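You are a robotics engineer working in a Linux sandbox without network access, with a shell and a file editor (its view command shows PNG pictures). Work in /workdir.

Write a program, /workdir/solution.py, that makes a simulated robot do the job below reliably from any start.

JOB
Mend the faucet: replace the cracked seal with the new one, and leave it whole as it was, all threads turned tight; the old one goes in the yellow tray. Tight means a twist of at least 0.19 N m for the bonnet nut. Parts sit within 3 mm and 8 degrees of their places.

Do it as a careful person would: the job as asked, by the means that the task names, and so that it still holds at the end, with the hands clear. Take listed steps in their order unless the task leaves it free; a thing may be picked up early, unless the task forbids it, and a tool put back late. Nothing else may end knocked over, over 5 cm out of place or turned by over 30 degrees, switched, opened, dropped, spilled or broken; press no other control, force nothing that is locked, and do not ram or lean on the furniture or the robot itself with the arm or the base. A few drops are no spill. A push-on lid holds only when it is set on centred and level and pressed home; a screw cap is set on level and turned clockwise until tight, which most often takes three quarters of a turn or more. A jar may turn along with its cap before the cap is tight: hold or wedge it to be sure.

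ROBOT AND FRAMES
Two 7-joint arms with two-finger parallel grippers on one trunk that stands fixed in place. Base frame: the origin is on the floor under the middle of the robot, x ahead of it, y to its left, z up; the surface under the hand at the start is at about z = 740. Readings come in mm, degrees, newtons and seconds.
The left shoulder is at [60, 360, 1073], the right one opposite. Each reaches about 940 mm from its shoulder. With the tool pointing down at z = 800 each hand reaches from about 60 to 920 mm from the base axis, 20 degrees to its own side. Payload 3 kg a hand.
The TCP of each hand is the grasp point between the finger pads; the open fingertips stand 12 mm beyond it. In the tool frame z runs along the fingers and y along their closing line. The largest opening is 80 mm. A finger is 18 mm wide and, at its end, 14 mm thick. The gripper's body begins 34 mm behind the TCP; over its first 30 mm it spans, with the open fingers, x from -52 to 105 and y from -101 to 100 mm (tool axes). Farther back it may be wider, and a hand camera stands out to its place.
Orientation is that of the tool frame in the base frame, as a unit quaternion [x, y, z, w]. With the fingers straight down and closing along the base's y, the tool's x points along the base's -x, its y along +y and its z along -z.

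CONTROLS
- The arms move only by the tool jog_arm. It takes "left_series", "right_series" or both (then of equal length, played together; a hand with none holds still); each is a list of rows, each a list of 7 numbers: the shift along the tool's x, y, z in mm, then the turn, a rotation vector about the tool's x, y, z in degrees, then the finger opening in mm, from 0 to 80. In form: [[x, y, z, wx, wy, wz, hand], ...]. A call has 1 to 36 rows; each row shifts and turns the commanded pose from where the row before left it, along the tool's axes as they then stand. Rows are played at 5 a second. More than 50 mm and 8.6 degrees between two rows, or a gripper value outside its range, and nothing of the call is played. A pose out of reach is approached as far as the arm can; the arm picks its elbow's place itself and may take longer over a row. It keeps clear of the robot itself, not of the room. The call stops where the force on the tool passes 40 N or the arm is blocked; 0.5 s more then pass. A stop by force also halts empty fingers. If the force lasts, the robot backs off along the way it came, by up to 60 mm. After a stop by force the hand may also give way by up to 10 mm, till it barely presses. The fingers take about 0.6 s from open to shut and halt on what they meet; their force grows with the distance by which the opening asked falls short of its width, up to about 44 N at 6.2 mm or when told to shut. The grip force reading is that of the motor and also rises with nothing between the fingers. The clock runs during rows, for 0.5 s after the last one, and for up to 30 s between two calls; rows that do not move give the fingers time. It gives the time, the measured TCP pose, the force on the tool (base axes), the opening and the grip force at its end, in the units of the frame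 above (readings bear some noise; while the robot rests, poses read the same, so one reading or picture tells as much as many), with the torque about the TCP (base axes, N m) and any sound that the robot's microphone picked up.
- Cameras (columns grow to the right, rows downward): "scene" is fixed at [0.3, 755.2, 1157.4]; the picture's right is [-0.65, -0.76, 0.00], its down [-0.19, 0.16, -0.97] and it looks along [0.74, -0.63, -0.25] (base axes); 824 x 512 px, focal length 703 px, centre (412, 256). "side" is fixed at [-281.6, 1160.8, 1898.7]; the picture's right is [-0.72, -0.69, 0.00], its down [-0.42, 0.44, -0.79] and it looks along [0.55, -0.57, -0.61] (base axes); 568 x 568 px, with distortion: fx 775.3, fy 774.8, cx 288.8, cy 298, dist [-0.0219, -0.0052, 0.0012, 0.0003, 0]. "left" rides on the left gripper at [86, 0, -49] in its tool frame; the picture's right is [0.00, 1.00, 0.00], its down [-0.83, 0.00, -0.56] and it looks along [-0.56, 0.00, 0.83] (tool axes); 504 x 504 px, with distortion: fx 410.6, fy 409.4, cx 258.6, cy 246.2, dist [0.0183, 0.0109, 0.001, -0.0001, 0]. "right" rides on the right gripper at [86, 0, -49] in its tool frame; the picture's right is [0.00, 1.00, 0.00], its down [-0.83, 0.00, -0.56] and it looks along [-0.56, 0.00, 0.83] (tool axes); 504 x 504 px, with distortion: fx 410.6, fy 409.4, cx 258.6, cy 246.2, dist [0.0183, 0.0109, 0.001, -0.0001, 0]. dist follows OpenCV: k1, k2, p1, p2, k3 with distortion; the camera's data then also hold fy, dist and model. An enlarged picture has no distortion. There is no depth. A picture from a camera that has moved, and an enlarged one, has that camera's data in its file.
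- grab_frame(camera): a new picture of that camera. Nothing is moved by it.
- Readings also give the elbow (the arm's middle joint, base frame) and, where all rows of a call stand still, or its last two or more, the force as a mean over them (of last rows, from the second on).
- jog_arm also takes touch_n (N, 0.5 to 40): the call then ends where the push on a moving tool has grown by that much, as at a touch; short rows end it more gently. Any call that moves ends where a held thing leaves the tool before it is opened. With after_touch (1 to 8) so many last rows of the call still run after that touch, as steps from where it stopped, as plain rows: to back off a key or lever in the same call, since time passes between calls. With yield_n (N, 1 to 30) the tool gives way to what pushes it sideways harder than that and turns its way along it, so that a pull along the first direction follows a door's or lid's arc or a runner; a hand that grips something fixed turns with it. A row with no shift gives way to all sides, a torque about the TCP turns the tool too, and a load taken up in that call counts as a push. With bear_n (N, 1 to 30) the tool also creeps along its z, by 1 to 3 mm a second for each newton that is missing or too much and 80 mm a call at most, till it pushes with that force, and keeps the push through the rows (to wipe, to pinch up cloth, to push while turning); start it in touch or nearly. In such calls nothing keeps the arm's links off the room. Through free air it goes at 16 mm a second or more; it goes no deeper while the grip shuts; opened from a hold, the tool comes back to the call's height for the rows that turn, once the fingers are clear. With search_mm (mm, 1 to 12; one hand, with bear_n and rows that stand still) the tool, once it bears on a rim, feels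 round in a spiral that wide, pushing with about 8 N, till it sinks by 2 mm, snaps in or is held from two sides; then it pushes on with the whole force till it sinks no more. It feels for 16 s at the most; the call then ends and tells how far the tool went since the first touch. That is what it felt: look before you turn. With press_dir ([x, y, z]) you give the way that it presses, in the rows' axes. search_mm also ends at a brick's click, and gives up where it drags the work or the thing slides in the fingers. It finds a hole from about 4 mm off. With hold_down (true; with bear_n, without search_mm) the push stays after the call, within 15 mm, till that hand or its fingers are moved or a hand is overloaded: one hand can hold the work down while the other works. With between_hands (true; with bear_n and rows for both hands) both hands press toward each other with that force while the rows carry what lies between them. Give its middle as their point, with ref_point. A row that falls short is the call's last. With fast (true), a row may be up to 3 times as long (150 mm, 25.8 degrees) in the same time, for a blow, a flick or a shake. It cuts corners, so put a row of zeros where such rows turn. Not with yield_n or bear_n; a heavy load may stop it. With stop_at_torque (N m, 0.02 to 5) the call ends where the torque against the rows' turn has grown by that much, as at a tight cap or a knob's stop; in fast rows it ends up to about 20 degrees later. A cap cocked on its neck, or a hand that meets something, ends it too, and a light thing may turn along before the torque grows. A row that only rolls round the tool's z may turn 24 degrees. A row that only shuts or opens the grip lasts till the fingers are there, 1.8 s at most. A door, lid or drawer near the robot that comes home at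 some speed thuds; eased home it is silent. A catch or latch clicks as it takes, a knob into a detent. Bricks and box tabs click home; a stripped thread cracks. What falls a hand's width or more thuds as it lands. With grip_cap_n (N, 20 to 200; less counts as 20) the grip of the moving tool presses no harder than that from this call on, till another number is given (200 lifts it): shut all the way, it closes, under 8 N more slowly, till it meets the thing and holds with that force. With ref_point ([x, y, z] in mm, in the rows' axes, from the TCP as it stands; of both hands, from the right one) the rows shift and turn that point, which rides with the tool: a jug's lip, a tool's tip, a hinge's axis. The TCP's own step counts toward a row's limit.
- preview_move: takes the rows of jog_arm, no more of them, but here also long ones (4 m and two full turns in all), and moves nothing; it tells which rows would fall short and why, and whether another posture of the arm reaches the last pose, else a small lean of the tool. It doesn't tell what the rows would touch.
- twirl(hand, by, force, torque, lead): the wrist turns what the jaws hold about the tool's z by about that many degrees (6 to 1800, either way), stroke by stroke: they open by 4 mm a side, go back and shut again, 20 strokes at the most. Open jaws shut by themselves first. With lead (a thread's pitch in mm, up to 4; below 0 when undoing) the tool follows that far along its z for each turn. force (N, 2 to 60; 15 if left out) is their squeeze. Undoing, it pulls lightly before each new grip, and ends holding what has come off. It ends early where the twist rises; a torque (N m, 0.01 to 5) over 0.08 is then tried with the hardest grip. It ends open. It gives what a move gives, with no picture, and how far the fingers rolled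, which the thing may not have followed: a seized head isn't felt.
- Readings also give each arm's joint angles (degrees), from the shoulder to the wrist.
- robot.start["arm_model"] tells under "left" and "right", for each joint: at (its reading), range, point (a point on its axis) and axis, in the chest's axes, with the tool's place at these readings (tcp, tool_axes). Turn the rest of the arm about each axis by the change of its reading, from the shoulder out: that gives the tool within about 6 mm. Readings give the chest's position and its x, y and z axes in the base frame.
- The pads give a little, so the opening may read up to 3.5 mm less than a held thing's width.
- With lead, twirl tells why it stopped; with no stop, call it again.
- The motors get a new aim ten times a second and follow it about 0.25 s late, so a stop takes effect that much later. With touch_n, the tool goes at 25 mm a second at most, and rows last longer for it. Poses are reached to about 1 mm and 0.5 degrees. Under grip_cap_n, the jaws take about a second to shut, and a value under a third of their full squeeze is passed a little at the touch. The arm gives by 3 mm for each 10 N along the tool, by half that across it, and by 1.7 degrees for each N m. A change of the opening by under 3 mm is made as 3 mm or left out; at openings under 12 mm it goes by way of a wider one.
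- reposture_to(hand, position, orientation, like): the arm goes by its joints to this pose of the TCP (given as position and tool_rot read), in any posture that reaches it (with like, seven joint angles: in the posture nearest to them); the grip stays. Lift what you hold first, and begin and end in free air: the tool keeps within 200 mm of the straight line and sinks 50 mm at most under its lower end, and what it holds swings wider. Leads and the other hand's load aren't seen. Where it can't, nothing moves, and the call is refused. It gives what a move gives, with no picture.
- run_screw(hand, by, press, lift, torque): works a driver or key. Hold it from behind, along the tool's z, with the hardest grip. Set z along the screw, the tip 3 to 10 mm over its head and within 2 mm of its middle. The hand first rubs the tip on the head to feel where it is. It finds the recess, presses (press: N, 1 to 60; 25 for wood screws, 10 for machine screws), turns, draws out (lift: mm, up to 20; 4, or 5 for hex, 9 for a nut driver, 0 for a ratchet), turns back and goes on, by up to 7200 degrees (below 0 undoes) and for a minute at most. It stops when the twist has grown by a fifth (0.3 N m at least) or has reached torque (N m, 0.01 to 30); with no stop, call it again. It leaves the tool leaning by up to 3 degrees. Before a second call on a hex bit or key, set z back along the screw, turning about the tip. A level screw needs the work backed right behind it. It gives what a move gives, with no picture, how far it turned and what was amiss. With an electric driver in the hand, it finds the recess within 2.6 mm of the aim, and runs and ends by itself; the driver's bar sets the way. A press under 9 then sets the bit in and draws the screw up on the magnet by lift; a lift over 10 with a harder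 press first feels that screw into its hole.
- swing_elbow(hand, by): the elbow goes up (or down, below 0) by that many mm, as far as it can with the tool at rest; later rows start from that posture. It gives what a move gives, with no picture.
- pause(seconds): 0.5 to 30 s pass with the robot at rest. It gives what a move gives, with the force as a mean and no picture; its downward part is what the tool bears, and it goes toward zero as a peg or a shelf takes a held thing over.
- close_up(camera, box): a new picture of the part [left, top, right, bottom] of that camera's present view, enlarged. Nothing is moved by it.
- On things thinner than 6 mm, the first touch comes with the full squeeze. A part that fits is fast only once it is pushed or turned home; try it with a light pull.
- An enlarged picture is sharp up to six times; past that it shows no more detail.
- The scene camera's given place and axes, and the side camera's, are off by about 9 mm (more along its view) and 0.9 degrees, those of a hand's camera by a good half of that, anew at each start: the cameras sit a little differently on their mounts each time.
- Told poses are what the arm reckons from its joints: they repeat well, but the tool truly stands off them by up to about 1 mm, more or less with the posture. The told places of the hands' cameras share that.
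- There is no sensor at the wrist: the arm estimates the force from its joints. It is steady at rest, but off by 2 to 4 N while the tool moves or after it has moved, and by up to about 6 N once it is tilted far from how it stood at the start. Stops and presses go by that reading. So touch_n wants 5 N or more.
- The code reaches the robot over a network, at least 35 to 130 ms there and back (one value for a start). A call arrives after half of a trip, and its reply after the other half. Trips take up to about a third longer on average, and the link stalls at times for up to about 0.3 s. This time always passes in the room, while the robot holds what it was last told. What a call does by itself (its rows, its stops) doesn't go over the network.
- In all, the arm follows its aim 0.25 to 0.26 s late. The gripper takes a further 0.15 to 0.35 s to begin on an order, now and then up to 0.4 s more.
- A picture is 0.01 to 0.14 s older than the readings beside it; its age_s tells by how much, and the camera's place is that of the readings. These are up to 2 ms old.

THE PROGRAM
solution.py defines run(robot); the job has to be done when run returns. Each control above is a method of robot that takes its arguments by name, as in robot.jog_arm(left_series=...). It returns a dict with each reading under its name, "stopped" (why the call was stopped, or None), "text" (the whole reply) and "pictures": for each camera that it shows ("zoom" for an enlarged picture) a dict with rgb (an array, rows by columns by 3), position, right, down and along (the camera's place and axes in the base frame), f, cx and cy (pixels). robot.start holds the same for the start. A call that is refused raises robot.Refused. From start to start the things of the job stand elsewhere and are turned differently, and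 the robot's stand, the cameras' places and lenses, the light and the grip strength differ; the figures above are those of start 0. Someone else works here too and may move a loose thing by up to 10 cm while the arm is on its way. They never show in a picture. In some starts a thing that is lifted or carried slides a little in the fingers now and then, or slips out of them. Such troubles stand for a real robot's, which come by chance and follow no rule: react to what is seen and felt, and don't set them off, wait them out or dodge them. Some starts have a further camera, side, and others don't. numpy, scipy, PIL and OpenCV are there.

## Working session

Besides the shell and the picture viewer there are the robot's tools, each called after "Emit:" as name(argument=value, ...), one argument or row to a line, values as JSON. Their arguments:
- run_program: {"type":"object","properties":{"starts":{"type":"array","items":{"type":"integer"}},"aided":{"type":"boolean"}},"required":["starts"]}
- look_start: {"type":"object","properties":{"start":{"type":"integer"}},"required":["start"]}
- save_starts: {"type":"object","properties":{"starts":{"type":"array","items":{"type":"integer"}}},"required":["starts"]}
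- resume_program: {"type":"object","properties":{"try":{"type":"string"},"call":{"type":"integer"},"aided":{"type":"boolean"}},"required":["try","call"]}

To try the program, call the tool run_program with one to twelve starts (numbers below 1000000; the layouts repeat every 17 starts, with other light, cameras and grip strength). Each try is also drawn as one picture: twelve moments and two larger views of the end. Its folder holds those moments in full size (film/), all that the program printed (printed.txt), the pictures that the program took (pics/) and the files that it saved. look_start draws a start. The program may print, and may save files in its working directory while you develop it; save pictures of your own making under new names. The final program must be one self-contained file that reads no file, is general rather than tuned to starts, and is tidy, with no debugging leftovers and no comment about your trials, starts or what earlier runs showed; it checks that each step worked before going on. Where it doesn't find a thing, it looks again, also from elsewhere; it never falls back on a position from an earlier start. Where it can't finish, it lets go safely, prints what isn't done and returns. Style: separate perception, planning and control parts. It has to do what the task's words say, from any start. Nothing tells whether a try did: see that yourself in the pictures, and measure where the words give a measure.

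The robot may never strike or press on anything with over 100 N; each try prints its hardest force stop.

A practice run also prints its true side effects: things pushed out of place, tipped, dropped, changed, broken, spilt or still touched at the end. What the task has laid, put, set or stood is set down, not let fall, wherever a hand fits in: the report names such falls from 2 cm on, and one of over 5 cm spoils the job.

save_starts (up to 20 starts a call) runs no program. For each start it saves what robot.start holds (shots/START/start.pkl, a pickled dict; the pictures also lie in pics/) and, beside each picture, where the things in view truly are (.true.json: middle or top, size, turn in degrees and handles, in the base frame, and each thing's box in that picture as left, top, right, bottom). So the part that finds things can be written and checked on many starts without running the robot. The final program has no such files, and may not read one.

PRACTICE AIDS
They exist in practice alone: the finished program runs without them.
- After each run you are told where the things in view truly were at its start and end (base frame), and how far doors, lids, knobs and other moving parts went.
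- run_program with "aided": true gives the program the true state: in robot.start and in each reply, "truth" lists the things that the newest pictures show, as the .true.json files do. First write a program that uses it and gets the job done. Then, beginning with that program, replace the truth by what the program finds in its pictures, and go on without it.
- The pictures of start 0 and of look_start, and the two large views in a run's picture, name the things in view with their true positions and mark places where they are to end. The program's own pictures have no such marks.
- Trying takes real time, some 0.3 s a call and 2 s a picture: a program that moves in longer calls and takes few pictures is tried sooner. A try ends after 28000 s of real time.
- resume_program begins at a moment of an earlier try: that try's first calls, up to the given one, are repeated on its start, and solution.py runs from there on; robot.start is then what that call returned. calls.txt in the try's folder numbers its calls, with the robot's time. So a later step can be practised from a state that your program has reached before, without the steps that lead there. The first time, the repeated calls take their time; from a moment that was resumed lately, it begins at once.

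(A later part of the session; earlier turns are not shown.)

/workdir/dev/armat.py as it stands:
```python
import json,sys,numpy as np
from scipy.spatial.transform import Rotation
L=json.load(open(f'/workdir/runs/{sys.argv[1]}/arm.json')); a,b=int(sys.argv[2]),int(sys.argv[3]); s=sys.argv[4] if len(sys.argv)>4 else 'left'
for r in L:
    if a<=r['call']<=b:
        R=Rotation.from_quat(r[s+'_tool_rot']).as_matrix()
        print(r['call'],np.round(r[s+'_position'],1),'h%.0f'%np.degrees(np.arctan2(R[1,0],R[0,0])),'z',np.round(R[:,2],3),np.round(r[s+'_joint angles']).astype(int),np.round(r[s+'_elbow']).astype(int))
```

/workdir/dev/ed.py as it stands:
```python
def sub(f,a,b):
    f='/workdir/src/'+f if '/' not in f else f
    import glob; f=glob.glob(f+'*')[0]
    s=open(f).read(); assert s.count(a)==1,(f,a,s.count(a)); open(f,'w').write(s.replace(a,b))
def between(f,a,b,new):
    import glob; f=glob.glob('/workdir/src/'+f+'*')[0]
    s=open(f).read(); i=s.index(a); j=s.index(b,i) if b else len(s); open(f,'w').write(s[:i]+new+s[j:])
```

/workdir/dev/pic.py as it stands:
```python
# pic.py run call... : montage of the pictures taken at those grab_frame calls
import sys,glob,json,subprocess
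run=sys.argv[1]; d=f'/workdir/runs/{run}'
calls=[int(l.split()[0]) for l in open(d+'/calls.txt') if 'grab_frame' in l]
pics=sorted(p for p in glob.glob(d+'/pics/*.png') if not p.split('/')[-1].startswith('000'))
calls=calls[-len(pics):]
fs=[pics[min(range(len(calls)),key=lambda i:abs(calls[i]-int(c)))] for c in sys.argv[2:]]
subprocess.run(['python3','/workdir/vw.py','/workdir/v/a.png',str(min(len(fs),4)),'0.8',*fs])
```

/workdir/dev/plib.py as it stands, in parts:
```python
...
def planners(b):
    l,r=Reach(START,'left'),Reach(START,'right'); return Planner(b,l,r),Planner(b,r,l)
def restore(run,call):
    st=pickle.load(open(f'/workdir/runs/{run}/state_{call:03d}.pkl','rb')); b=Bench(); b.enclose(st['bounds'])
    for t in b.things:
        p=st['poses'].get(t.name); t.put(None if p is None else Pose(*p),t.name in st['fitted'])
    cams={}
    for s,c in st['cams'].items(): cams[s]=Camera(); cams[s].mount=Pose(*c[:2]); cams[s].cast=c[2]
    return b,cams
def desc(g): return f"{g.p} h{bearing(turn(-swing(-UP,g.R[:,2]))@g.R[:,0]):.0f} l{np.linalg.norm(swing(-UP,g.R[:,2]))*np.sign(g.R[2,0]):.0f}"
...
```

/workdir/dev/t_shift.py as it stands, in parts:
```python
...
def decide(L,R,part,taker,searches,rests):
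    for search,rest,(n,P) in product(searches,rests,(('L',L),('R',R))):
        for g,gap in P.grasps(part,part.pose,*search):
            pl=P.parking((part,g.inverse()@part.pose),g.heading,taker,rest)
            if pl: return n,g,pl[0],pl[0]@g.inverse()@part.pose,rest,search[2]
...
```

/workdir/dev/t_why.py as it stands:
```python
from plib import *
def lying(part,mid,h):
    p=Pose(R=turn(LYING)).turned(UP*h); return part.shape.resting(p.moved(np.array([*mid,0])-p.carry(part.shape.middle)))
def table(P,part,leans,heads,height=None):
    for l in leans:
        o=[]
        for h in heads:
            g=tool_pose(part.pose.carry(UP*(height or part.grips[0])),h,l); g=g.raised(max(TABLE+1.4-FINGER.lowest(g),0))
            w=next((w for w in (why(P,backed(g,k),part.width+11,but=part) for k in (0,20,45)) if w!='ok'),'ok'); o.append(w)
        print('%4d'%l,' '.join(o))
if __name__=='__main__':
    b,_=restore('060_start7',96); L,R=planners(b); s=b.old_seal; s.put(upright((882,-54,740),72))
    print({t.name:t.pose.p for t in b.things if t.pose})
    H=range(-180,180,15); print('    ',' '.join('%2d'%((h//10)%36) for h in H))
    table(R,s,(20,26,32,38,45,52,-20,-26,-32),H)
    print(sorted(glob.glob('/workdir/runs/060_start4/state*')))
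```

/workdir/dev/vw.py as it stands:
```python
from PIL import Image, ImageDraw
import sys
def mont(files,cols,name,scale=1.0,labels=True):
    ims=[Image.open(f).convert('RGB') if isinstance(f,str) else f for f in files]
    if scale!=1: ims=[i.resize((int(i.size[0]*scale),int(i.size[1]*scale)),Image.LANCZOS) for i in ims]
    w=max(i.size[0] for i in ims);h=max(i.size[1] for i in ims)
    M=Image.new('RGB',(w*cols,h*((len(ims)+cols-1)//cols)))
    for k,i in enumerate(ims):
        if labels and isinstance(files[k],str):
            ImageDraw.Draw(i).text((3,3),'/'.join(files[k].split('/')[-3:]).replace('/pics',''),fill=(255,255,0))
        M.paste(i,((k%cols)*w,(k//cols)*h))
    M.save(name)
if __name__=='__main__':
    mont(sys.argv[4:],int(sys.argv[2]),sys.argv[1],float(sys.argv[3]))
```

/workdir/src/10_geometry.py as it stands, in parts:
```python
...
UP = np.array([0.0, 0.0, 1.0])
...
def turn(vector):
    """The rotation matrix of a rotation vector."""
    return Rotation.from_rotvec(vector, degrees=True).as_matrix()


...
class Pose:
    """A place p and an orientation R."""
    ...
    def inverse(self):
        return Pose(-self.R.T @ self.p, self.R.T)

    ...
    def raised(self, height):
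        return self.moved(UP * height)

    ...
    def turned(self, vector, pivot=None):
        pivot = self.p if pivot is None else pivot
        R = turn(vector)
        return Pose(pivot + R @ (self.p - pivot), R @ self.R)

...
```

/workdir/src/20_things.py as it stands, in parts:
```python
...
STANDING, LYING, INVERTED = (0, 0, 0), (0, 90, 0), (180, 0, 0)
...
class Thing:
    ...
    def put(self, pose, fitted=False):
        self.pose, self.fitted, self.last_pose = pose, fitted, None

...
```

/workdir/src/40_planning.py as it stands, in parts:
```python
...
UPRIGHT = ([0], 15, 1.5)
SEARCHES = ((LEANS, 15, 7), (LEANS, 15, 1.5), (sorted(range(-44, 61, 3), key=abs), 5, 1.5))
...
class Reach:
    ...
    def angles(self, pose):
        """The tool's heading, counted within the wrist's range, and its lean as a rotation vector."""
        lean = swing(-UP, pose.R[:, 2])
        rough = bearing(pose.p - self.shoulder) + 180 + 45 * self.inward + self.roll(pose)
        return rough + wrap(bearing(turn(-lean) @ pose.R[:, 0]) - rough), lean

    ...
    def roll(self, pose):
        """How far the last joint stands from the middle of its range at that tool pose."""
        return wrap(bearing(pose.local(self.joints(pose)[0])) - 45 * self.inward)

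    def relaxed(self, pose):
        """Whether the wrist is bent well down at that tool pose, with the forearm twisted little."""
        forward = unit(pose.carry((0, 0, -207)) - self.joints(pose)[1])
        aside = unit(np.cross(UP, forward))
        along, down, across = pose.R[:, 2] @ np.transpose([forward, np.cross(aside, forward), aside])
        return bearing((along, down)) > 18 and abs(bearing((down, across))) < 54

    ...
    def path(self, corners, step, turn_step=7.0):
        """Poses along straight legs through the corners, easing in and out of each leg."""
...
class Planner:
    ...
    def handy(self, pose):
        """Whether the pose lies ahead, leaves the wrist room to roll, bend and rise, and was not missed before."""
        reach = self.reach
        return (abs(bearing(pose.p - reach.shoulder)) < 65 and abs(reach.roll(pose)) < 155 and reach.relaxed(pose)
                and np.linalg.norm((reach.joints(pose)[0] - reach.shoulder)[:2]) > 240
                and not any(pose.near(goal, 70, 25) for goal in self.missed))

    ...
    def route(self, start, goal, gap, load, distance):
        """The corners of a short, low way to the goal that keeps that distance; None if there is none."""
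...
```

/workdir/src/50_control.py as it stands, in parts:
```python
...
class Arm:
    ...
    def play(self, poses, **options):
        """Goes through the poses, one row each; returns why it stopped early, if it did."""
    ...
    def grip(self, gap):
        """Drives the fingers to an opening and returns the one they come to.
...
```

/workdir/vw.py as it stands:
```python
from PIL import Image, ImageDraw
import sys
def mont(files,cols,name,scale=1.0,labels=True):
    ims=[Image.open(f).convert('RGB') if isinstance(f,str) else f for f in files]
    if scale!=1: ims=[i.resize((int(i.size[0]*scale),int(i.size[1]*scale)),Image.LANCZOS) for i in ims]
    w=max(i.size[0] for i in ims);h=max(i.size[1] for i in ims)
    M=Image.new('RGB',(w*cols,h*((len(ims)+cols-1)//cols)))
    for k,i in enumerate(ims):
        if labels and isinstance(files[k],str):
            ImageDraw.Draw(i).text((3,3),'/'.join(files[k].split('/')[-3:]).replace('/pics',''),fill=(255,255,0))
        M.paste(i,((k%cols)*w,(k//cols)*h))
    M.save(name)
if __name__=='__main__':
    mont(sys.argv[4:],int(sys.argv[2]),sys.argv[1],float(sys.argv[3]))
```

```bash
cd /workdir; python3 dev/armat.py 067_start106 208 234 left; sed -n 215,243p runs/067_start106/calls.txt | tr '\n' ';'; echo; awk '/STEP put_on nut/,/STEP put_on sleeve/' runs/067_start109/printed.txt | cut -c1-150 | head -70
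```

```text
208 [560.3 326.4 808. ] h35 z [ 0.003  0.005 -1.   ] [ -23   23   24  136  -24   24 -124] [ 252  406 1333]
210 [561.  326.4 798.4] h35 z [-0.002 -0.001 -1.   ] [ -23   25   23  135  -24   24 -124] [ 259  409 1327]
211 [560.6 326.9 763.3] h35 z [-0.002 -0.001 -1.   ] [ -20   30   19  133  -29   20 -121] [ 283  411 1306]
212 [560.8 327.  763.2] h35 z [-0.002 -0.001 -1.   ] [ -20   30   19  133  -29   20 -121] [ 283  411 1306]
213 [560.4 326.9 779.5] h35 z [-0.002 -0.001 -1.   ] [ -21   28   21  134  -27   22 -122] [ 272  410 1316]
215 [530.2 334.9 818.4] h-122 z [ 0.799 -0.144 -0.584] [ 81  45 -64 151 163  49 -73] [ 173  126 1271]
216 [530.6 335.  819.8] h-121 z [ 0.802 -0.144 -0.58 ] [ 79  42 -64 151 164  48 -75] [ 178  138 1282]
217 [ 504.6  333.3 1098.4] h-121 z [ 0.802 -0.144 -0.58 ] [ 142   45 -133  158  104   26  -27] [ -46  200 1337]
218 [ 492.3  331.6 1097.3] h-121 z [ 0.802 -0.144 -0.58 ] [ 143   48 -133  160  103   28  -25] [ -61  192 1325]
219 [ 485.8  331.6 1096.9] h-121 z [ 0.802 -0.144 -0.58 ] [ 144   50 -133  162  103   28  -24] [ -69  191 1321]
220 [ 483.3  331.  1098.3] h-121 z [ 0.802 -0.144 -0.58 ] [ 143   52 -132  162  102   30  -23] [ -73  183 1313]
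221 [ 482.1  330.6 1248.2] h-121 z [ 0.805 -0.145 -0.576] [ 135   64 -144  151   75   49    0] [ -85  147 1273]
222 [ 482.5  330.9 1398.2] h-121 z [ 0.804 -0.147 -0.576] [ 128   58 -153  130   61   62   11] [ -53  156 1302]
223 [ 481.5  330.6 1548.2] h-121 z [ 0.803 -0.147 -0.577] [ 123   45 -156  101   52   75   22] [  -5  200 1350]
224 [ 481.4  330.9 1698.1] h-121 z [ 0.801 -0.147 -0.58 ] [ 111   16 -142   48   40   92   40] [  98  317 1395]
225 [ 481.5  330.8 1698. ] h-121 z [ 0.801 -0.147 -0.58 ] [ 111   16 -142   49   40   92   40] [  97  316 1394]
227 [ 505.   382.6 1052.6] h95 z [ 0.971  0.175 -0.16 ] [ 118   99  -84  164  164   39 -189] [ -11   46 1017]
228 [ 505.5  373.6 1045.6] h94 z [ 0.969  0.181 -0.17 ] [ 119   99  -83  163  164   37 -190] [ -18   48 1015]
229 [ 505.7  373.6 1040.4] h94 z [ 0.965  0.188 -0.18 ] [ 119   98  -82  163  163   36 -190] [ -19   48 1016]
230 [ 505.5  372.5 1033.8] h94 z [ 0.964  0.189 -0.188] [ 119   98  -81  162  164   36 -189] [ -20   49 1015]
231 [ 504.7  371.3 1026.9] h94 z [ 0.961  0.195 -0.196] [ 119   98  -80  162  164   35 -189] [ -22   49 1015]
232 [ 478.1  366.3 1032.2] h94 z [ 0.961  0.195 -0.196] [ 125   94  -82  166  164   32 -192] [ -56   56 1040]
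233 [ 478.2  366.2 1032.2] h94 z [ 0.961  0.195 -0.196] [ 125   94  -82  166  164   32 -192] [ -56   56 1040]
234 [ 479.5  329.9 1248.2] h180 z [-0.24   0.    -0.971] [  4 -15   0 107   1 102   4] [  59  360 1400]
215 524.2 s jog_arm;216 524.9 s jog_arm;217 528.2 s jog_arm;218 529.1 s jog_arm;219 530.0 s jog_arm;220 530.9 s jog_arm;221 538.8 s jog_arm;222 552.9 s jog_arm;223 569.5 s jog_arm;224 584.6 s jog_arm;225 585.6 s jog_arm;226 585.6 s grab_frame;227 592.7 s jog_arm;228 593.4 s jog_arm;229 594.8 s jog_arm;230 596.1 s jog_arm;231 597.5 s jog_arm;232 598.9 s jog_arm;233 599.7 s jog_arm;234 609.0 s reposture_to;
STEP put_on nut c248 t670 cpu103
  250 trk nut s0.51 (592.8 -61.5 765.1) h149 t91.2 E(0.2 -0.4 0.4)
  252 trk nut s0.48 (593.0 -61.5 765.2) h149 t91.2 E(0.4 -0.4 0.5)
  254 feel l (-0.6 0.4 35.2)>(-0.4 0.3 -0.0) h239 l0 w70.0
  256 feel l (-0.4 0.3 -15.9)>(-0.3 0.2 0.1) h239 l0 w46.5
  257 held nut s0.47 (592.2 -61.0 780.4) h150 t90.6 E(-0.0 -0.2 0.1) mv(-0.6 0.3 -1.3)
  260 held nut s0.55 (419.0 134.6 766.0) h20 t1.0 E(0.6 0.7 1.5) tilt179 mv(-0.4 -0.1 1.2)
  262 feel l (-0.2 0.2 15.2)>(-0.0 0.4 5.9) h104 l90 w46.5 touch
  266 trk nut s0.56 (419.5 136.0 741.1) h21 t0.6
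  269 trk nut s0.47 (419.8 134.7 740.6) h20 t0.2
  271 trk nut s0.48 (419.7 134.6 740.4) h20 t0.2
  273 feel l (-0.1 0.7 35.3)>(0.2 0.1 0.3) h80 l0 w69.6
  275 feel l (0.2 0.2 -15.6)>(0.1 -0.1 0.1) h80 l0 w46.2
  276 held nut s0.70 (420.2 134.4 756.9) h20 t0.3 E(1.4 -0.6 1.4) tilt180 mv(0.6 0.0 0.7)
  278 held nut s0.65 (672.0 -30.4 947.9) h30 t0.2 E(1.2 -0.4 1.4) tilt180 mv(0.2 -0.0 -0.1)
  281 feel l (0.5 0.5 99.0)>(0.6 0.3 65.9) h90 l0 w46.2 touch
  285 held nut s0.65 (669.3 -30.5 944.8) h30 t0.2 E(0.4 -0.4 1.3) tilt180 mv(-0.2 -0.1 0.1)
  288 feel l (-0.3 0.6 98.8)>(-0.2 0.5 66.2) h90 l0 w46.2 touch
  292 held nut s0.64 (669.7 -29.5 944.8) h31 t0.8 E(1.2 0.4 1.3) tilt179 mv(0.1 -0.0 0.6)
  295 feel l (0.1 0.3 98.3)>(-0.3 0.1 66.5) h90 l0 w46.2 touch
  299 held nut s0.64 (669.3 -30.0 944.1) h31 t0.4 E(0.4 -0.1 1.6) tilt180 mv(-0.1 0.1 0.3)
  302 feel l (-0.8 0.1 98.7)>(-0.2 -0.1 66.9) h90 l0 w46.2 touch
Trying again: the nut does not go in
  306 held nut s0.65 (668.2 -31.3 938.8) h30 t0.3 E(1.4 -0.2 1.3) tilt180 mv(0.2 -0.0 -0.8)
  308 feel l (-0.5 -0.0 74.0)>(-0.3 -0.3 47.5) h90 l0 w46.2 touch
  313 id nut s0.62 (507.0 -164.9 804.9) h-1 t179.8 E(1.1 0.0 0.4) 3s
  317 id nut s0.72 (506.8 -164.5 804.4) h-1 t179.7 E(0.9 0.4 -0.1) 8s
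  319 trk nut s0.67 (506.9 -165.1 804.6) h30 t179.9 E(0.9 -0.0 0.1)
  321 trk nut s0.68 (507.0 -165.4 804.9) h30 t179.8 E(1.0 -0.3 0.4)
  323 feel l (0.5 18.0 30.0)>(0.8 0.3 0.3) h90 l30 w70.0
  325 feel l (0.5 0.3 -15.7)>(0.6 0.3 -0.4) h90 l30 w46.2
  326 held nut s0.80 (508.2 -164.8 820.2) h30 t179.2 E(1.2 -0.3 -0.3) mv(1.4 0.6 0.0)
  328 held nut s0.56 (398.4 -158.2 793.9) h-39 t99.1 E(-8.3 -10.1 2.8) mv(0.5 0.1 5.9)
Trying again: there is no place for the nut
  330 held nut s0.60 (398.4 -157.7 795.1) h-38 t101.1 E(-8.3 -9.9 2.8) mv(0.0 0.2 1.3)
  332 feel l (-0.1 0.1 64.7)>(-0.2 -0.3 48.4) h45 l18 w46.5 touch
  337 id nut s0.62 (509.2 -165.0 804.8) h-15 t179.7 E(1.2 -0.1 0.3) 3s
  341 id nut s0.65 (509.2 -164.7 804.4) h15 t179.6 E(1.3 0.1 -0.1) 8s
  343 trk nut s0.65 (509.4 -165.7 804.8) h-15 t179.9 E(1.5 -0.7 0.3)
  345 trk nut s0.66 (509.2 -165.5 804.9) h-15 t179.8 E(1.2 -0.4 0.4)
  347 feel l (0.0 17.1 30.2)>(0.2 -0.5 -0.0) h90 l30 w70.0
  349 feel l (0.3 -0.5 -15.8)>(0.3 -0.2 -0.0) h90 l30 w47.9
  350 held nut s0.74 (510.0 -164.4 820.6) h-15 t178.7 E(1.0 -0.1 0.1) mv(0.8 0.8 -0.3)
  352 held nut s0.83 (397.6 -158.7 790.6) h-45 t90.2 E(1.6 0.3 1.5) mv(0.1 -0.0 2.2)
  354 held nut s0.87 (397.1 -157.7 788.7) h-45 t89.9 E(1.1 0.3 0.7) mv(0.1 -0.1 -0.6)
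  356 feel l (0.0 0.1 15.2)>(0.5 -0.1 8.1) h45 l61 w47.9 touch
  360 trk nut s0.72 (396.3 -158.1 764.4) h-45 t89.8 E(1.3 -0.1 0.5)
  362 trk nut s0.79 (395.9 -158.5 763.9) h-45 t90.0 E(1.0 -0.6 -0.1)
  364 trk nut s0.78 (395.6 -158.7 764.1) h-45 t90.0 E(0.6 -0.8 0.1)
  366 feel l (0.3 0.4 34.8)>(0.3 0.1 0.0) h45 l0 w70.0
  368 feel l (0.4 0.2 -16.2)>(0.1 0.5 0.6) h45 l0 w47.6
  369 held nut s0.85 (395.6 -158.4 780.1) h-46 t89.3 E(0.9 0.2 -0.5) mv(0.2 -0.2 -0.6)
  371 held nut s0.88 (419.9 135.4 766.6) h10 t0.0 E(0.9 0.4 1.1) mv(0.0 -0.0 0.3)
  373 feel l (-0.3 -0.5 14.8)>(0.8 -0.2 5.1) h90 l89 w47.2 touch
  377 trk nut s0.75 (420.5 134.7 740.3) h11 t0.2 E(0.6 0.8 -0.2)
  379 trk nut s0.73 (420.8 133.8 739.8) h10 t0.1 E(0.9 -0.2 -0.7)
  381 trk nut s0.74 (420.7 133.9 739.6) h11 t0.1 E(0.7 -0.2 -0.9)
  383 feel l (0.1 0.7 35.0)>(0.2 -0.1 -0.0) h101 l0 w70.3
  385 feel l (0.0 0.1 -16.1)>(0.1 0.4 0.4) h101 l0 w46.5
  386 held nut s0.82 (421.0 134.4 756.9) h10 t0.2 E(1.1 0.4 0.4) mv(0.4 0.1 0.9)
  388 held nut s0.79 (671.3 -29.8 949.3) h0 t0.4 E(1.1 0.3 -0.2) mv(0.2 -0.0 -0.9)
  391 feel l (-0.3 0.5 100.0)>(-0.2 -0.3 10.2) h90 l1 w46.2 touch
   392 twirl 1800 dz -4.4 None gap 70.3 70s
   394 twirl 1800 dz -0.7 the twist at the wrist rose to the torque asked for gap 72.1 44s
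  399 stk nut s0.81 (671.1 -30.3 843.7) h-62 t0.2 E(1.1 -0.4 0.2) off(-0.3 -0.1 -0.3)
STEP put_on sleeve c399 t1168 cpu193
```

```bash
cd /workdir; grep -B6 -A3 "fell short" runs/067_start108/printed.txt | cut -c1-150; grep -B8 "does not go in" runs/067_start111/printed.txt | cut -c1-150
```

```text
  192 trk cartridge s0.43 (419.9 49.2 739.8) h91 t0.1 E(-1.0 0.2 0.3)
  194 feel l (-0.2 -0.3 35.4)>(0.2 0.4 -0.6) h91 l0 w55.9
  196 feel l (-0.2 0.1 -16.5)>(-0.4 0.1 -0.0) h91 l0 w34.2
  197 held cartridge s0.71 (419.0 49.4 756.4) h91 t0.8 E(-1.0 -0.1 -0.1) mv(-0.0 0.3 -0.0)
  199 held cartridge s0.75 (719.0 120.5 884.0) h86 t0.3 E(-0.9 -0.5 -0.5) mv(-0.1 0.2 -0.9)
  202 feel l (0.2 0.5 15.3)>(0.2 0.0 7.6) h94 l1 w33.6 touch
Trying again: the arm fell short of its goal
  210 stk cartridge s0.80 (718.7 120.7 864.7) h90 t0.6 E(-1.3 0.4 0.2) off(0.6 0.6 -0.3)
STEP put_on ring c210 t541 cpu73
  212 stk ring s0.86 (718.5 120.1 896.0) h89 t0.2 E(-1.5 0.1 0.1) off(-0.1 0.8 -0.4)
  204 feel l (0.2 -0.2 23.9)>(0.1 -0.4 17.8) h90 l1 w33.6 touch
  206 held new seal s0.88 (669.8 19.0 880.1) h90 t1.7 E(-0.1 -0.1 -0.3) mv(-0.0 0.1 -0.1)
  208 held new seal s0.84 (670.4 19.9 884.7) h90 t0.4 E(-0.6 -0.2 0.3) mv(0.1 0.0 0.8)
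  211 feel l (0.2 -0.1 24.2)>(-0.0 -0.2 18.9) h90 l3 w33.6 touch
  213 held new seal s0.82 (670.5 19.4 880.3) h90 t0.2 E(-0.5 0.4 0.9) mv(-0.3 0.0 0.3)
  215 held new seal s0.83 (669.6 18.9 883.5) h90 t0.0 E(-0.4 -0.1 0.1) mv(0.1 -0.0 -0.6)
  218 feel l (-0.2 -0.1 24.1)>(0.2 -0.1 18.3) h90 l3 w33.7 touch
  220 held new seal s0.83 (668.6 20.1 880.9) h90 t2.3 E(-0.4 0.9 0.5) mv(-0.2 0.2 0.9)
Trying again: the new seal does not go in
--
  285 feel l (-0.3 0.0 23.2)>(-0.2 0.1 18.8) h90 l0 w29.6 touch
  287 held new seal s0.55 (670.9 20.3 879.8) h90 t0.1 E(-0.1 -0.7 0.4) mv(0.5 -0.0 -0.2)
  289 held new seal s0.54 (669.7 19.3 883.4) h90 t0.5 E(-0.4 -1.6 -0.0) mv(-0.3 -0.0 -0.4)
  292 feel l (-0.0 -0.9 24.3)>(-0.3 -0.3 18.3) h90 l0 w29.6 touch
  294 held new seal s0.54 (671.8 19.5 880.3) h91 t1.0 E(-0.1 -1.5 -1.1) mv(0.3 -0.0 -0.1)
  296 held new seal s0.56 (670.0 19.3 884.5) h89 t0.6 E(-0.1 -1.7 -0.9) mv(0.3 -0.0 0.8)
  299 feel l (-0.6 0.6 24.3)>(-0.1 -0.4 18.8) h89 l0 w29.6 touch
  301 held new seal s0.55 (668.8 19.6 879.0) h91 t0.2 E(-0.2 -1.4 -0.4) mv(-0.1 -0.0 -0.8)
Trying again: the new seal does not go in
```

```bash
cd /workdir; python3 dev/pic.py 067_start111 199 206 208 220 275 280 287 301; sed -n '/STEP put_on new seal/,/STEP put_on cartridge/p' runs/067_start111/printed.txt | cut -c1-130 | head -100
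```

```text
STEP put_on new seal c161 t423 cpu57
  165 trk new seal s0.81 (645.8 -254.1 740.3) h26 t0.1 E(0.8 -0.1 0.9)
  167 trk new seal s0.81 (645.7 -254.2 740.2) h26 t0.1 E(0.7 -0.2 0.8)
  169 feel r (0.9 -0.6 35.2)>(0.4 -0.4 0.0) h90 l0 w56.0
   STOPPED 170 stopped in row 2 (right hand): the held thing left the tool; the comma
  172 feel r (0.0 0.0 -16.0)>(-0.2 -0.2 -0.2) h90 l0 w29.4
  173 held new seal s0.60 (647.2 -254.4 755.7) h24 t0.7 E(1.3 -0.4 0.3) mv(1.8 -0.0 -0.4)
  175 held new seal s0.61 (629.3 -170.4 766.1) h24 t0.5 E(1.3 -0.5 0.7) mv(-0.4 0.0 0.4)
  177 feel r (0.6 0.3 14.1)>(0.3 0.1 4.8) h90 l0 w29.4 touch
  181 trk new seal s0.79 (629.9 -169.9 740.2) h26 t0.1 E(0.9 -0.9 0.8)
  185 trk new seal s0.75 (628.8 -170.2 740.3) h26 t0.1 E(-0.2 -1.2 0.9)
  187 trk new seal s0.73 (628.6 -169.9 740.4) h26 t0.1 E(-0.4 -0.9 1.0)
  189 feel l (-0.6 -0.4 35.0)>(-1.0 -0.9 -0.1) h26 l0 w56.0
  191 feel l (-0.9 -0.9 -15.9)>(-0.8 -0.7 0.0) h26 l0 w32.5
  192 held new seal s0.74 (629.1 -170.2 756.3) h26 t0.3 E(0.1 -0.3 -0.1) mv(0.3 -0.6 -0.2)
  194 held new seal s0.70 (669.7 19.0 883.1) h90 t0.2 E(-0.3 -1.0 -0.3) mv(-0.4 -0.0 -0.8)
  197 feel l (-0.4 -0.1 24.3)>(-0.1 -0.1 17.5) h90 l0 w33.5 touch
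  199 held new seal s0.88 (669.3 18.9 881.2) h90 t1.4 E(0.3 -0.2 0.8) mv(-0.1 0.1 0.8)
  201 held new seal s0.86 (669.2 18.6 884.0) h90 t0.2 E(0.2 -0.5 0.6) mv(-0.1 -0.0 -0.3)
  204 feel l (0.2 -0.2 23.9)>(0.1 -0.4 17.8) h90 l1 w33.6 touch
  206 held new seal s0.88 (669.8 19.0 880.1) h90 t1.7 E(-0.1 -0.1 -0.3) mv(-0.0 0.1 -0.1)
  208 held new seal s0.84 (670.4 19.9 884.7) h90 t0.4 E(-0.6 -0.2 0.3) mv(0.1 0.0 0.8)
  211 feel l (0.2 -0.1 24.2)>(-0.0 -0.2 18.9) h90 l3 w33.6 touch
  213 held new seal s0.82 (670.5 19.4 880.3) h90 t0.2 E(-0.5 0.4 0.9) mv(-0.3 0.0 0.3)
  215 held new seal s0.83 (669.6 18.9 883.5) h90 t0.0 E(-0.4 -0.1 0.1) mv(0.1 -0.0 -0.6)
  218 feel l (-0.2 -0.1 24.1)>(0.2 -0.1 18.3) h90 l3 w33.7 touch
  220 held new seal s0.83 (668.6 20.1 880.9) h90 t2.3 E(-0.4 0.9 0.5) mv(-0.2 0.2 0.9)
Trying again: the new seal does not go in
  222 held new seal s0.87 (668.5 19.2 880.5) h90 t1.9 E(-0.6 0.1 0.1) mv(0.4 -0.0 -0.7)
  224 feel l (0.0 0.1 32.0)>(0.4 -0.0 2.0) h90 l5 w32.9
  229 id new seal s0.42 (631.3 -170.8 740.0) h-98 t0.0 E(0.3 -0.8 0.6) 4s
  233 id new seal s0.51 (630.3 -170.7 740.5) h79 t0.0 E(-0.7 -0.7 1.1) 9s
  235 trk new seal s-0.03 (609.1 -191.5 740.5) h80 t0.0 E(-88.9 -5.5 1.1)
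Trying again: the new seal is not where it should be
  237 id new seal s0.48 (699.4 -187.4 740.0) h-95 t0.0 E(1.4 -1.4 0.6) 4s
  241 id new seal s0.57 (697.8 -186.9 740.4) h-93 t0.1 E(-0.2 -0.9 1.0) 10s
  245 trk new seal s0.81 (699.2 -185.8 740.4) h86 t0.0 E(1.2 0.2 1.0)
  247 trk new seal s0.80 (699.0 -185.9 740.5) h86 t0.1 E(1.0 0.1 1.1)
  249 feel r (0.6 0.3 35.2)>(-0.1 0.4 -0.4) h90 l0 w56.0
   STOPPED 250 stopped in row 2 (right hand): the held thing left the tool; the comma
  252 feel r (0.0 0.0 -16.0)>(0.2 0.2 0.2) h90 l0 w29.5
  253 held new seal s0.54 (699.8 -185.7 756.3) h85 t0.8 E(0.8 0.3 -0.1) mv(0.4 0.0 -0.5)
  255 held new seal s0.54 (630.5 -170.0 765.4) h86 t0.4 E(1.5 -0.0 0.0) mv(0.2 -0.0 -0.4)
  257 feel r (-0.6 -0.0 14.9)>(0.1 0.7 5.5) h90 l1 w29.6 touch
  261 trk new seal s0.77 (630.5 -169.7 740.3) h85 t0.1 E(1.5 -0.6 0.9)
  265 trk new seal s0.74 (628.9 -170.3 740.4) h86 t0.1 E(-0.1 -1.3 1.0)
  267 trk new seal s0.73 (629.2 -170.0 740.3) h86 t0.1 E(0.2 -1.0 0.9)
  269 feel l (0.4 -0.5 35.6)>(0.3 -0.4 -0.1) h86 l0 w55.9
   STOPPED 270 stopped in row 2 (left hand): the held thing left the tool; the comman
  272 feel l (-0.1 0.0 -16.0)>(-0.5 0.0 0.1) h85 l0 w29.6
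  273 held new seal s0.54 (629.6 -170.1 756.1) h85 t0.6 E(0.6 -1.1 -0.3) mv(0.8 -0.1 -0.4)
  275 held new seal s0.54 (668.5 18.8 884.8) h89 t0.7 E(-0.5 -0.2 0.4) mv(-0.6 0.0 0.1)
  278 feel l (0.3 0.7 23.8)>(0.0 0.6 19.1) h91 l0 w29.6 touch
  280 held new seal s0.51 (670.5 18.6 880.2) h92 t0.3 E(-0.5 -0.4 -0.2) mv(0.0 0.0 -0.0)
  282 held new seal s0.53 (669.2 19.0 883.9) h89 t0.2 E(-0.8 -1.0 -0.5) mv(-0.7 -0.0 -0.1)
  285 feel l (-0.3 0.0 23.2)>(-0.2 0.1 18.8) h90 l0 w29.6 touch
  287 held new seal s0.55 (670.9 20.3 879.8) h90 t0.1 E(-0.1 -0.7 0.4) mv(0.5 -0.0 -0.2)
  289 held new seal s0.54 (669.7 19.3 883.4) h90 t0.5 E(-0.4 -1.6 -0.0) mv(-0.3 -0.0 -0.4)
  292 feel l (-0.0 -0.9 24.3)>(-0.3 -0.3 18.3) h90 l0 w29.6 touch
  294 held new seal s0.54 (671.8 19.5 880.3) h91 t1.0 E(-0.1 -1.5 -1.1) mv(0.3 -0.0 -0.1)
  296 held new seal s0.56 (670.0 19.3 884.5) h89 t0.6 E(-0.1 -1.7 -0.9) mv(0.3 -0.0 0.8)
  299 feel l (-0.6 0.6 24.3)>(-0.1 -0.4 18.8) h89 l0 w29.6 touch
  301 held new seal s0.55 (668.8 19.6 879.0) h91 t0.2 E(-0.2 -1.4 -0.4) mv(-0.1 -0.0 -0.8)
Trying again: the new seal does not go in
  303 held new seal s0.50 (668.6 20.0 879.2) h90 t0.8 E(-0.3 -1.0 -0.2) mv(-0.3 0.0 0.1)
  305 feel l (-0.3 -0.1 33.4)>(-0.2 0.6 1.7) h89 l1 w28.8 touch
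  310 id new seal s0.41 (629.4 -169.7 740.0) h-92 t0.0 E(0.4 -0.7 0.6) 4s
  314 id new seal s0.50 (629.0 -169.5 740.4) h-90 t0.0 E(-0.0 -0.5 1.0) 9s
  316 trk new seal s0.73 (628.8 -169.0 740.4) h90 t0.0 E(-0.2 0.0 1.0)
  318 trk new seal s0.72 (629.0 -169.0 740.4) h90 t0.0 E(-0.0 0.0 1.0)
  320 feel l (0.5 0.8 35.6)>(0.0 0.2 0.5) h90 l0 w55.8
  322 feel l (0.1 0.2 -15.4)>(0.3 -0.0 0.7) h90 l0 w33.0
  323 held new seal s0.81 (629.3 -169.2 756.1) h90 t0.2 E(0.3 -0.2 -0.3) mv(0.0 -0.0 -0.5)
  325 held new seal s0.79 (670.2 18.7 884.3) h90 t0.4 E(0.2 -0.4 -0.1) mv(0.3 0.0 0.0)
  328 feel l (-0.0 0.3 24.2)>(0.5 0.4 6.3) h90 l0 w33.7 touch
  333 stk new seal s0.87 (669.9 19.1 856.2) h90 t0.8 E(-0.1 0.1 0.8) off(0.0 -0.1 0.2)
STEP put_on cartridge c333 t697 cpu120
```

View /workdir/v/a.png

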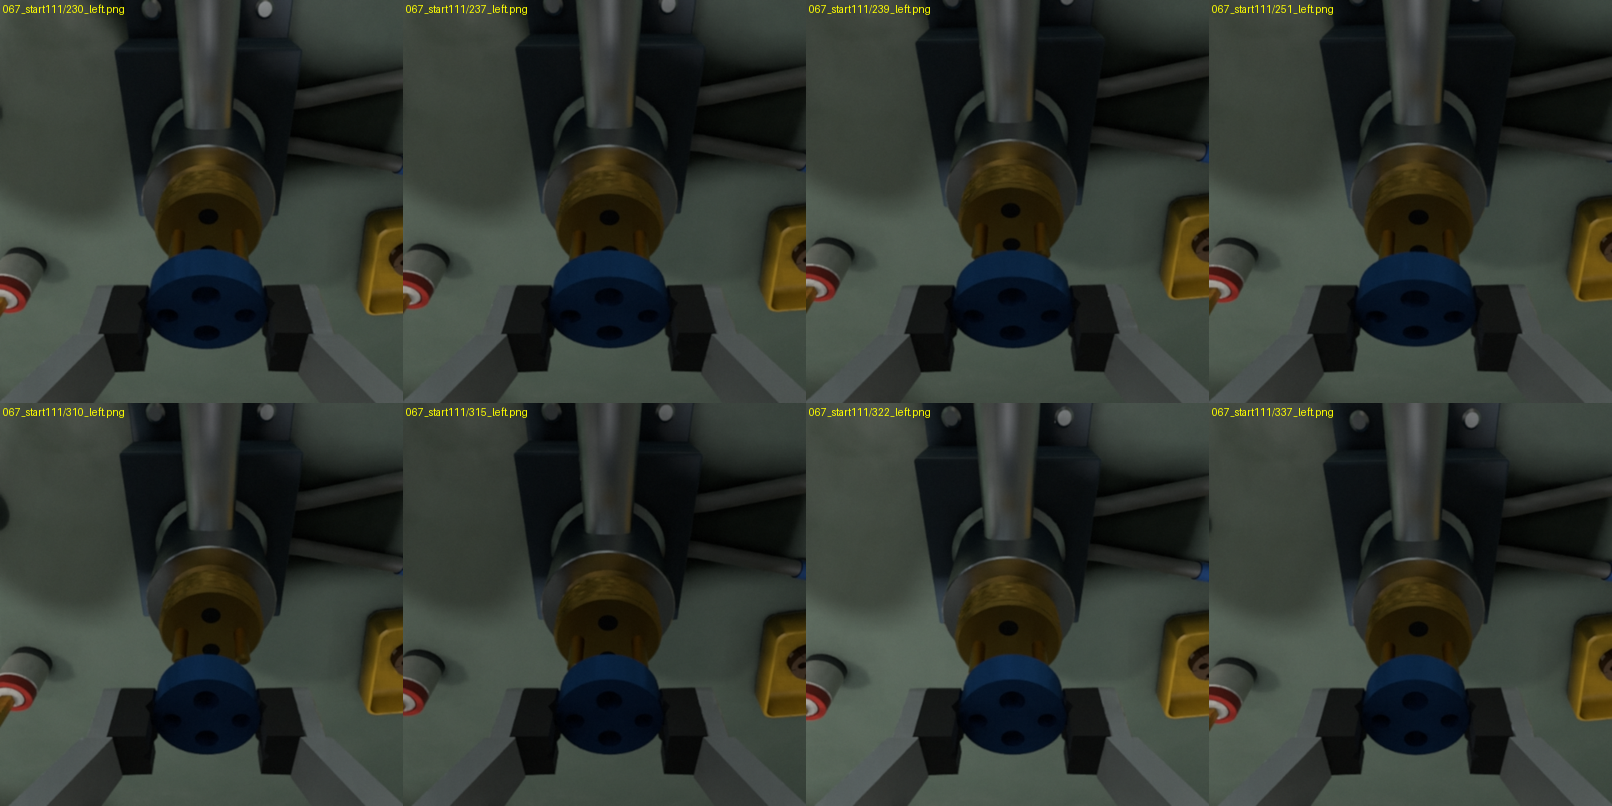

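```bash
cd /workdir; sed -n '168,173p;248,253p;268,273p' runs/067_start111/calls.txt; cat > solution.py <<'EOF'
def run(robot):
    def go(gap,n=2):
        r=robot.jog_arm(left_series=[[0,0,0,0,0,0,gap]]*n)
        print(gap,n,'t%.1f'%r['time_s'],r['left_finger_gap'],r['left_grip_force'],(r['stopped'] or '')[:300]); return r
    print(robot.start['left_finger_gap'],robot.start['time_s'])
    go(32); go(32); go(32)
    for wide in (56,56,40,40,56,44,56):
        go(wide); r=go(32)
        if r['stopped']: go(r['left_finger_gap']); go(r['left_finger_gap'])
    for wide in (56,56,40,56):
        go(wide); r=go(32,1); go(32,1)
EOF
```

```text
168 436.0 s jog_arm
169 438.4 s jog_arm
170 439.7 s jog_arm
171 440.6 s jog_arm
172 443.2 s jog_arm
173 443.3 s grab_frame
248 572.9 s jog_arm
249 575.3 s jog_arm
250 576.7 s jog_arm
251 577.6 s jog_arm
252 580.2 s jog_arm
253 580.2 s grab_frame
268 603.2 s jog_arm
269 605.6 s jog_arm
270 607.1 s jog_arm
271 608.0 s jog_arm
272 610.6 s jog_arm
273 610.7 s grab_frame
```

Emit:
resume_program(
  try="067_start111",
  call=269,
  aided=true,
)

```text
start 111: the program ran to its end; ended at 651 s after 37 calls; force stops 0; side effects: mx seal is still touched; picture: runs/068_start111/film.png
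truly, at the start (base frame, mm): new seal middle [645.0, -254.0, 744.0], turned 26.0 degrees; faucet handle middle [670.0, 57.0, 936.0], turned -90.0 degrees; trim sleeve middle [670.0, 20.0, 879.0], turned -90.0 degrees; scrap top [866.0, -87.0, 744.0], turned 8.0 degrees; faucet leaflet middle [807.0, 397.0, 873.0], turned -99.0 degrees
truly, at the end (base frame, mm): new seal middle [630.0, -170.0, 745.0], turned 86.0 degrees; faucet cartridge middle [510.0, -109.0, 774.0], turned -90.0 degrees; pressure ring middle [510.0, -110.0, 775.0], turned -90.0 degrees; faucet handle middle [510.0, 70.0, 757.0], turned -90.0 degrees; bonnet nut middle [420.0, 219.0, 773.0], turned -59.0 degrees; trim sleeve middle [613.0, 266.0, 768.0], turned -69.0 degrees; cracked seal middle [839.0, -97.0, 748.0], turned 1.0 degrees; scrap top [864.0, -93.0, 744.0], turned 9.0 degrees; yellow tray middle [864.0, -93.0, 752.0], turned 9.0 degrees
55.9 605.6
32 2 t607.1 29.6 29.9 stopped in row 2 (left hand): the held thing left the tool; the commanded pose is now the measured one
32 2 t608.1 29.6 29.6 
32 2 t609.0 29.6 29.7 
56 2 t610.4 55.6 0.1 
32 2 t611.8 32.9 5.5 
56 2 t613.1 55.9 0.1 
32 2 t614.6 29.6 28.7 stopped in row 2 (left hand): the held thing left the tool; the commanded pose is now the measured one
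29.6 2 t616.1 31.3 15.9 
29.6 2 t617.0 31.3 15.6 
40 2 t618.4 40.3 0.1 
32 2 t619.8 29.6 29.2 stopped in row 2 (left hand): the held thing left the tool; the commanded pose is now the measured one
29.6 2 t621.2 31.2 15.8 
29.6 2 t622.2 31.6 13.5 
40 2 t623.6 39.6 0.1 
32 2 t624.7 32.9 5.4 
56 2 t626.1 55.9 0.1 
32 2 t627.6 29.6 29.0 stopped in row 2 (left hand): the held thing left the tool; the commanded pose is now the measured one
29.6 2 t629.0 31.2 15.8 
29.6 2 t630.0 31.6 13.8 
44 2 t631.2 43.6 0.1 
32 2 t632.6 32.9 4.9 
56 2 t633.9 55.9 0.1 
32 2 t635.4 29.6 29.2 stopped in row 2 (left hand): the held thing left the tool; the commanded pose is now the measured one
29.6 2 t636.9 31.2 15.1 
29.6 2 t637.8 31.6 13.3 
56 2 t639.2 55.6 0.0 
32 1 t640.4 32.9 5.7 
32 1 t641.1 32.9 5.3 
56 2 t642.5 55.9 0.1 
32 1 t643.6 31.0 34.5 
32 1 t644.1 29.6 29.4 stopped in row 1 (left hand): the held thing left the tool; the commanded pose is now the measured one
40 2 t645.4 39.6 0.1 
32 1 t646.6 32.9 6.5 
32 1 t647.3 32.9 5.1 
56 2 t648.7 55.9 0.0 
32 1 t650.1 29.6 29.2 stopped in row 1 (left hand): the held thing left the tool; the commanded pose is now the measured one
32 1 t650.8 29.6 29.0
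```

```bash
cd /workdir/dev; python3 - <<'EOF'
from ed import *
between('50','    def grip(self, gap):','    def unwind','''    def grip(self, gap):
        """Drives the fingers to an opening and returns the one they come to.
        They can make no small step, so where they are stopped near it they begin anew."""
        for _ in range(6):
            self.gap = gap
            if not self.play([self.aim] * 2):
                break
            if abs(self.width - gap) < 3:
                self.gap = min(gap + 8, 80)
                self.play([self.aim] * 2)
        return self.width

''')
EOF
cat > t_106.py <<'EOF'
from t_shift import *
b,_=restore('067_start106',164); L,R=planners(b); n=b.nut; r=L.reach
p=Pose(R=turn(LYING)).turned(UP*35); 
for flip in (0,180):
    q=Pose((512.5,293,763.5),turn(UP*(35+flip))@turn(LYING)); n.put(q)
    d=decide(L,R,n,L,(UPRIGHT,),(STANDING,)) or decide(L,R,n,L,SEARCHES,n.rests)
    print(flip,desc(d[1]),'>',desc(d[2]),d[2].R[:,2].round(2),d[4],'angles',r.angles(d[1])[0],r.angles(d[2])[0],'roll',r.roll(d[1]),r.roll(d[2]))
    load=n,d[1].inverse()@q; n.put(None)
    way=L.route(d[1].raised(16),d[2].raised(25),46,load,15)
    for p in r.path([d[1].raised(16),*way],25)[::2]:
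        print('  ',p.p,p.R[:,2].round(2),round(r.roll(p)),r.relaxed(p),L.handy(p))
EOF
python3 t_106.py
```

```text
0 [560.8 326.8 763.5] h35 l0 > [510. 340. 799.] h-10 l90 [ 1.  -0.2 -0. ] (0, 0, 0) angles 35.0 350.0 roll -96.1901256226812 46.95234775757166
   [560.4 327.  780.1] [ 0. -0. -1.] -94 True True
   [558.6 327.4 782.3] [ 0.1 -0.  -1. ] -83 True True
   [556.9 327.9 784.5] [ 0.1 -0.  -1. ] -73 True True
   [555.1 328.3 786.7] [ 0.2 -0.  -1. ] -64 True True
   [553.4 328.8 789. ] [ 0.2 -0.  -1. ] -55 True True
   [551.6 329.2 791.2] [ 0.3 -0.1 -1. ] -46 True True
   [549.9 329.7 793.4] [ 0.3 -0.1 -0.9] -40 False False
   [548.1 330.1 795.6] [ 0.4 -0.1 -0.9] -39 False False
   [546.4 330.6 797.9] [ 0.4 -0.1 -0.9] -53 False False
   [544.6 331.  800.1] [ 0.5 -0.1 -0.9] -104 False False
   [542.9 331.5 802.3] [ 0.5 -0.1 -0.8] -127 False False
   [541.1 331.9 804.5] [ 0.6 -0.1 -0.8] -128 False False
   [539.4 332.4 806.8] [ 0.6 -0.1 -0.8] -122 False False
   [537.6 332.9 809. ] [ 0.7 -0.1 -0.8] -114 False False
   [535.9 333.3 811.2] [ 0.7 -0.1 -0.7] -104 False False
   [534.1 333.8 813.4] [ 0.7 -0.1 -0.7] -94 False False
   [532.3 334.2 815.7] [ 0.8 -0.1 -0.6] -82 False False
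   [530.6 334.7 817.9] [ 0.8 -0.1 -0.6] -70 False False
   [528.8 335.1 820.1] [ 0.8 -0.1 -0.6] -57 False False
   [527.1 335.6 822.3] [ 0.8 -0.1 -0.5] -46 False False
   [525.3 336.  824.6] [ 0.9 -0.1 -0.5] -36 False False
   [523.6 336.5 826.8] [ 0.9 -0.2 -0.4] -28 False False
   [521.8 336.9 829. ] [ 0.9 -0.2 -0.4] -20 False False
   [520.1 337.4 831.3] [ 0.9 -0.2 -0.3] -10 False False
   [518.3 337.8 833.5] [ 0.9 -0.2 -0.2] 0 False False
   [516.6 338.3 835.7] [ 1.  -0.2 -0.2] 10 False False
   [514.8 338.8 837.9] [ 1.  -0.2 -0.1] 20 False False
   [513.1 339.2 840.2] [ 1.  -0.2 -0.1] 30 False False
   [511.3 339.7 842.4] [ 1.  -0.2 -0. ] 40 False False
   [510. 340. 844.] [ 1.  -0.2 -0. ] 48 False False
180 [464.2 259.2 763.5] h-145 l0 > [510. 340. 799.] h-10 l90 [ 1.  -0.2 -0. ] (0, 0, 0) angles 214.99999999999997 350.0 roll 94.03684429528909 46.95234775757169
   [464.9 260.4 780.2] [ 0. -0. -1.] 96 True True
   [467.6 265.3 782.9] [ 0.1 -0.  -1. ] 104 True True
   [470.4 270.2 785.6] [ 0.2 -0.  -1. ] 113 False False
   [473.2 275.1 788.3] [ 0.3 -0.1 -0.9] 123 False False
   [476. 280. 791.] [ 0.4 -0.1 -0.9] -87 False False
   [478.8 284.9 793.7] [ 0.5 -0.1 -0.9] -48 False False
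   [481.5 289.8 796.4] [ 0.6 -0.1 -0.8] -38 False False
   [484.3 294.7 799.1] [ 0.6 -0.1 -0.8] -29 False False
   [487.1 299.6 801.8] [ 0.7 -0.1 -0.7] -20 False False
   [489.9 304.5 804.5] [ 0.8 -0.1 -0.6] -8 False False
   [492.6 309.4 807.2] [ 0.8 -0.1 -0.6] 8 False False
   [495.4 314.3 809.9] [ 0.9 -0.1 -0.5] 12 False False
   [498.2 319.2 812.6] [ 0.9 -0.2 -0.4] 16 False False
   [501.  324.1 815.3] [ 0.9 -0.2 -0.3] 23 False False
   [503.8 329.  818. ] [ 1.  -0.2 -0.2] 30 False False
   [506.5 333.9 820.7] [ 1.  -0.2 -0.1] 38 False False
   [509.3 338.8 823.4] [ 1.  -0.2 -0. ] 46 False False
```

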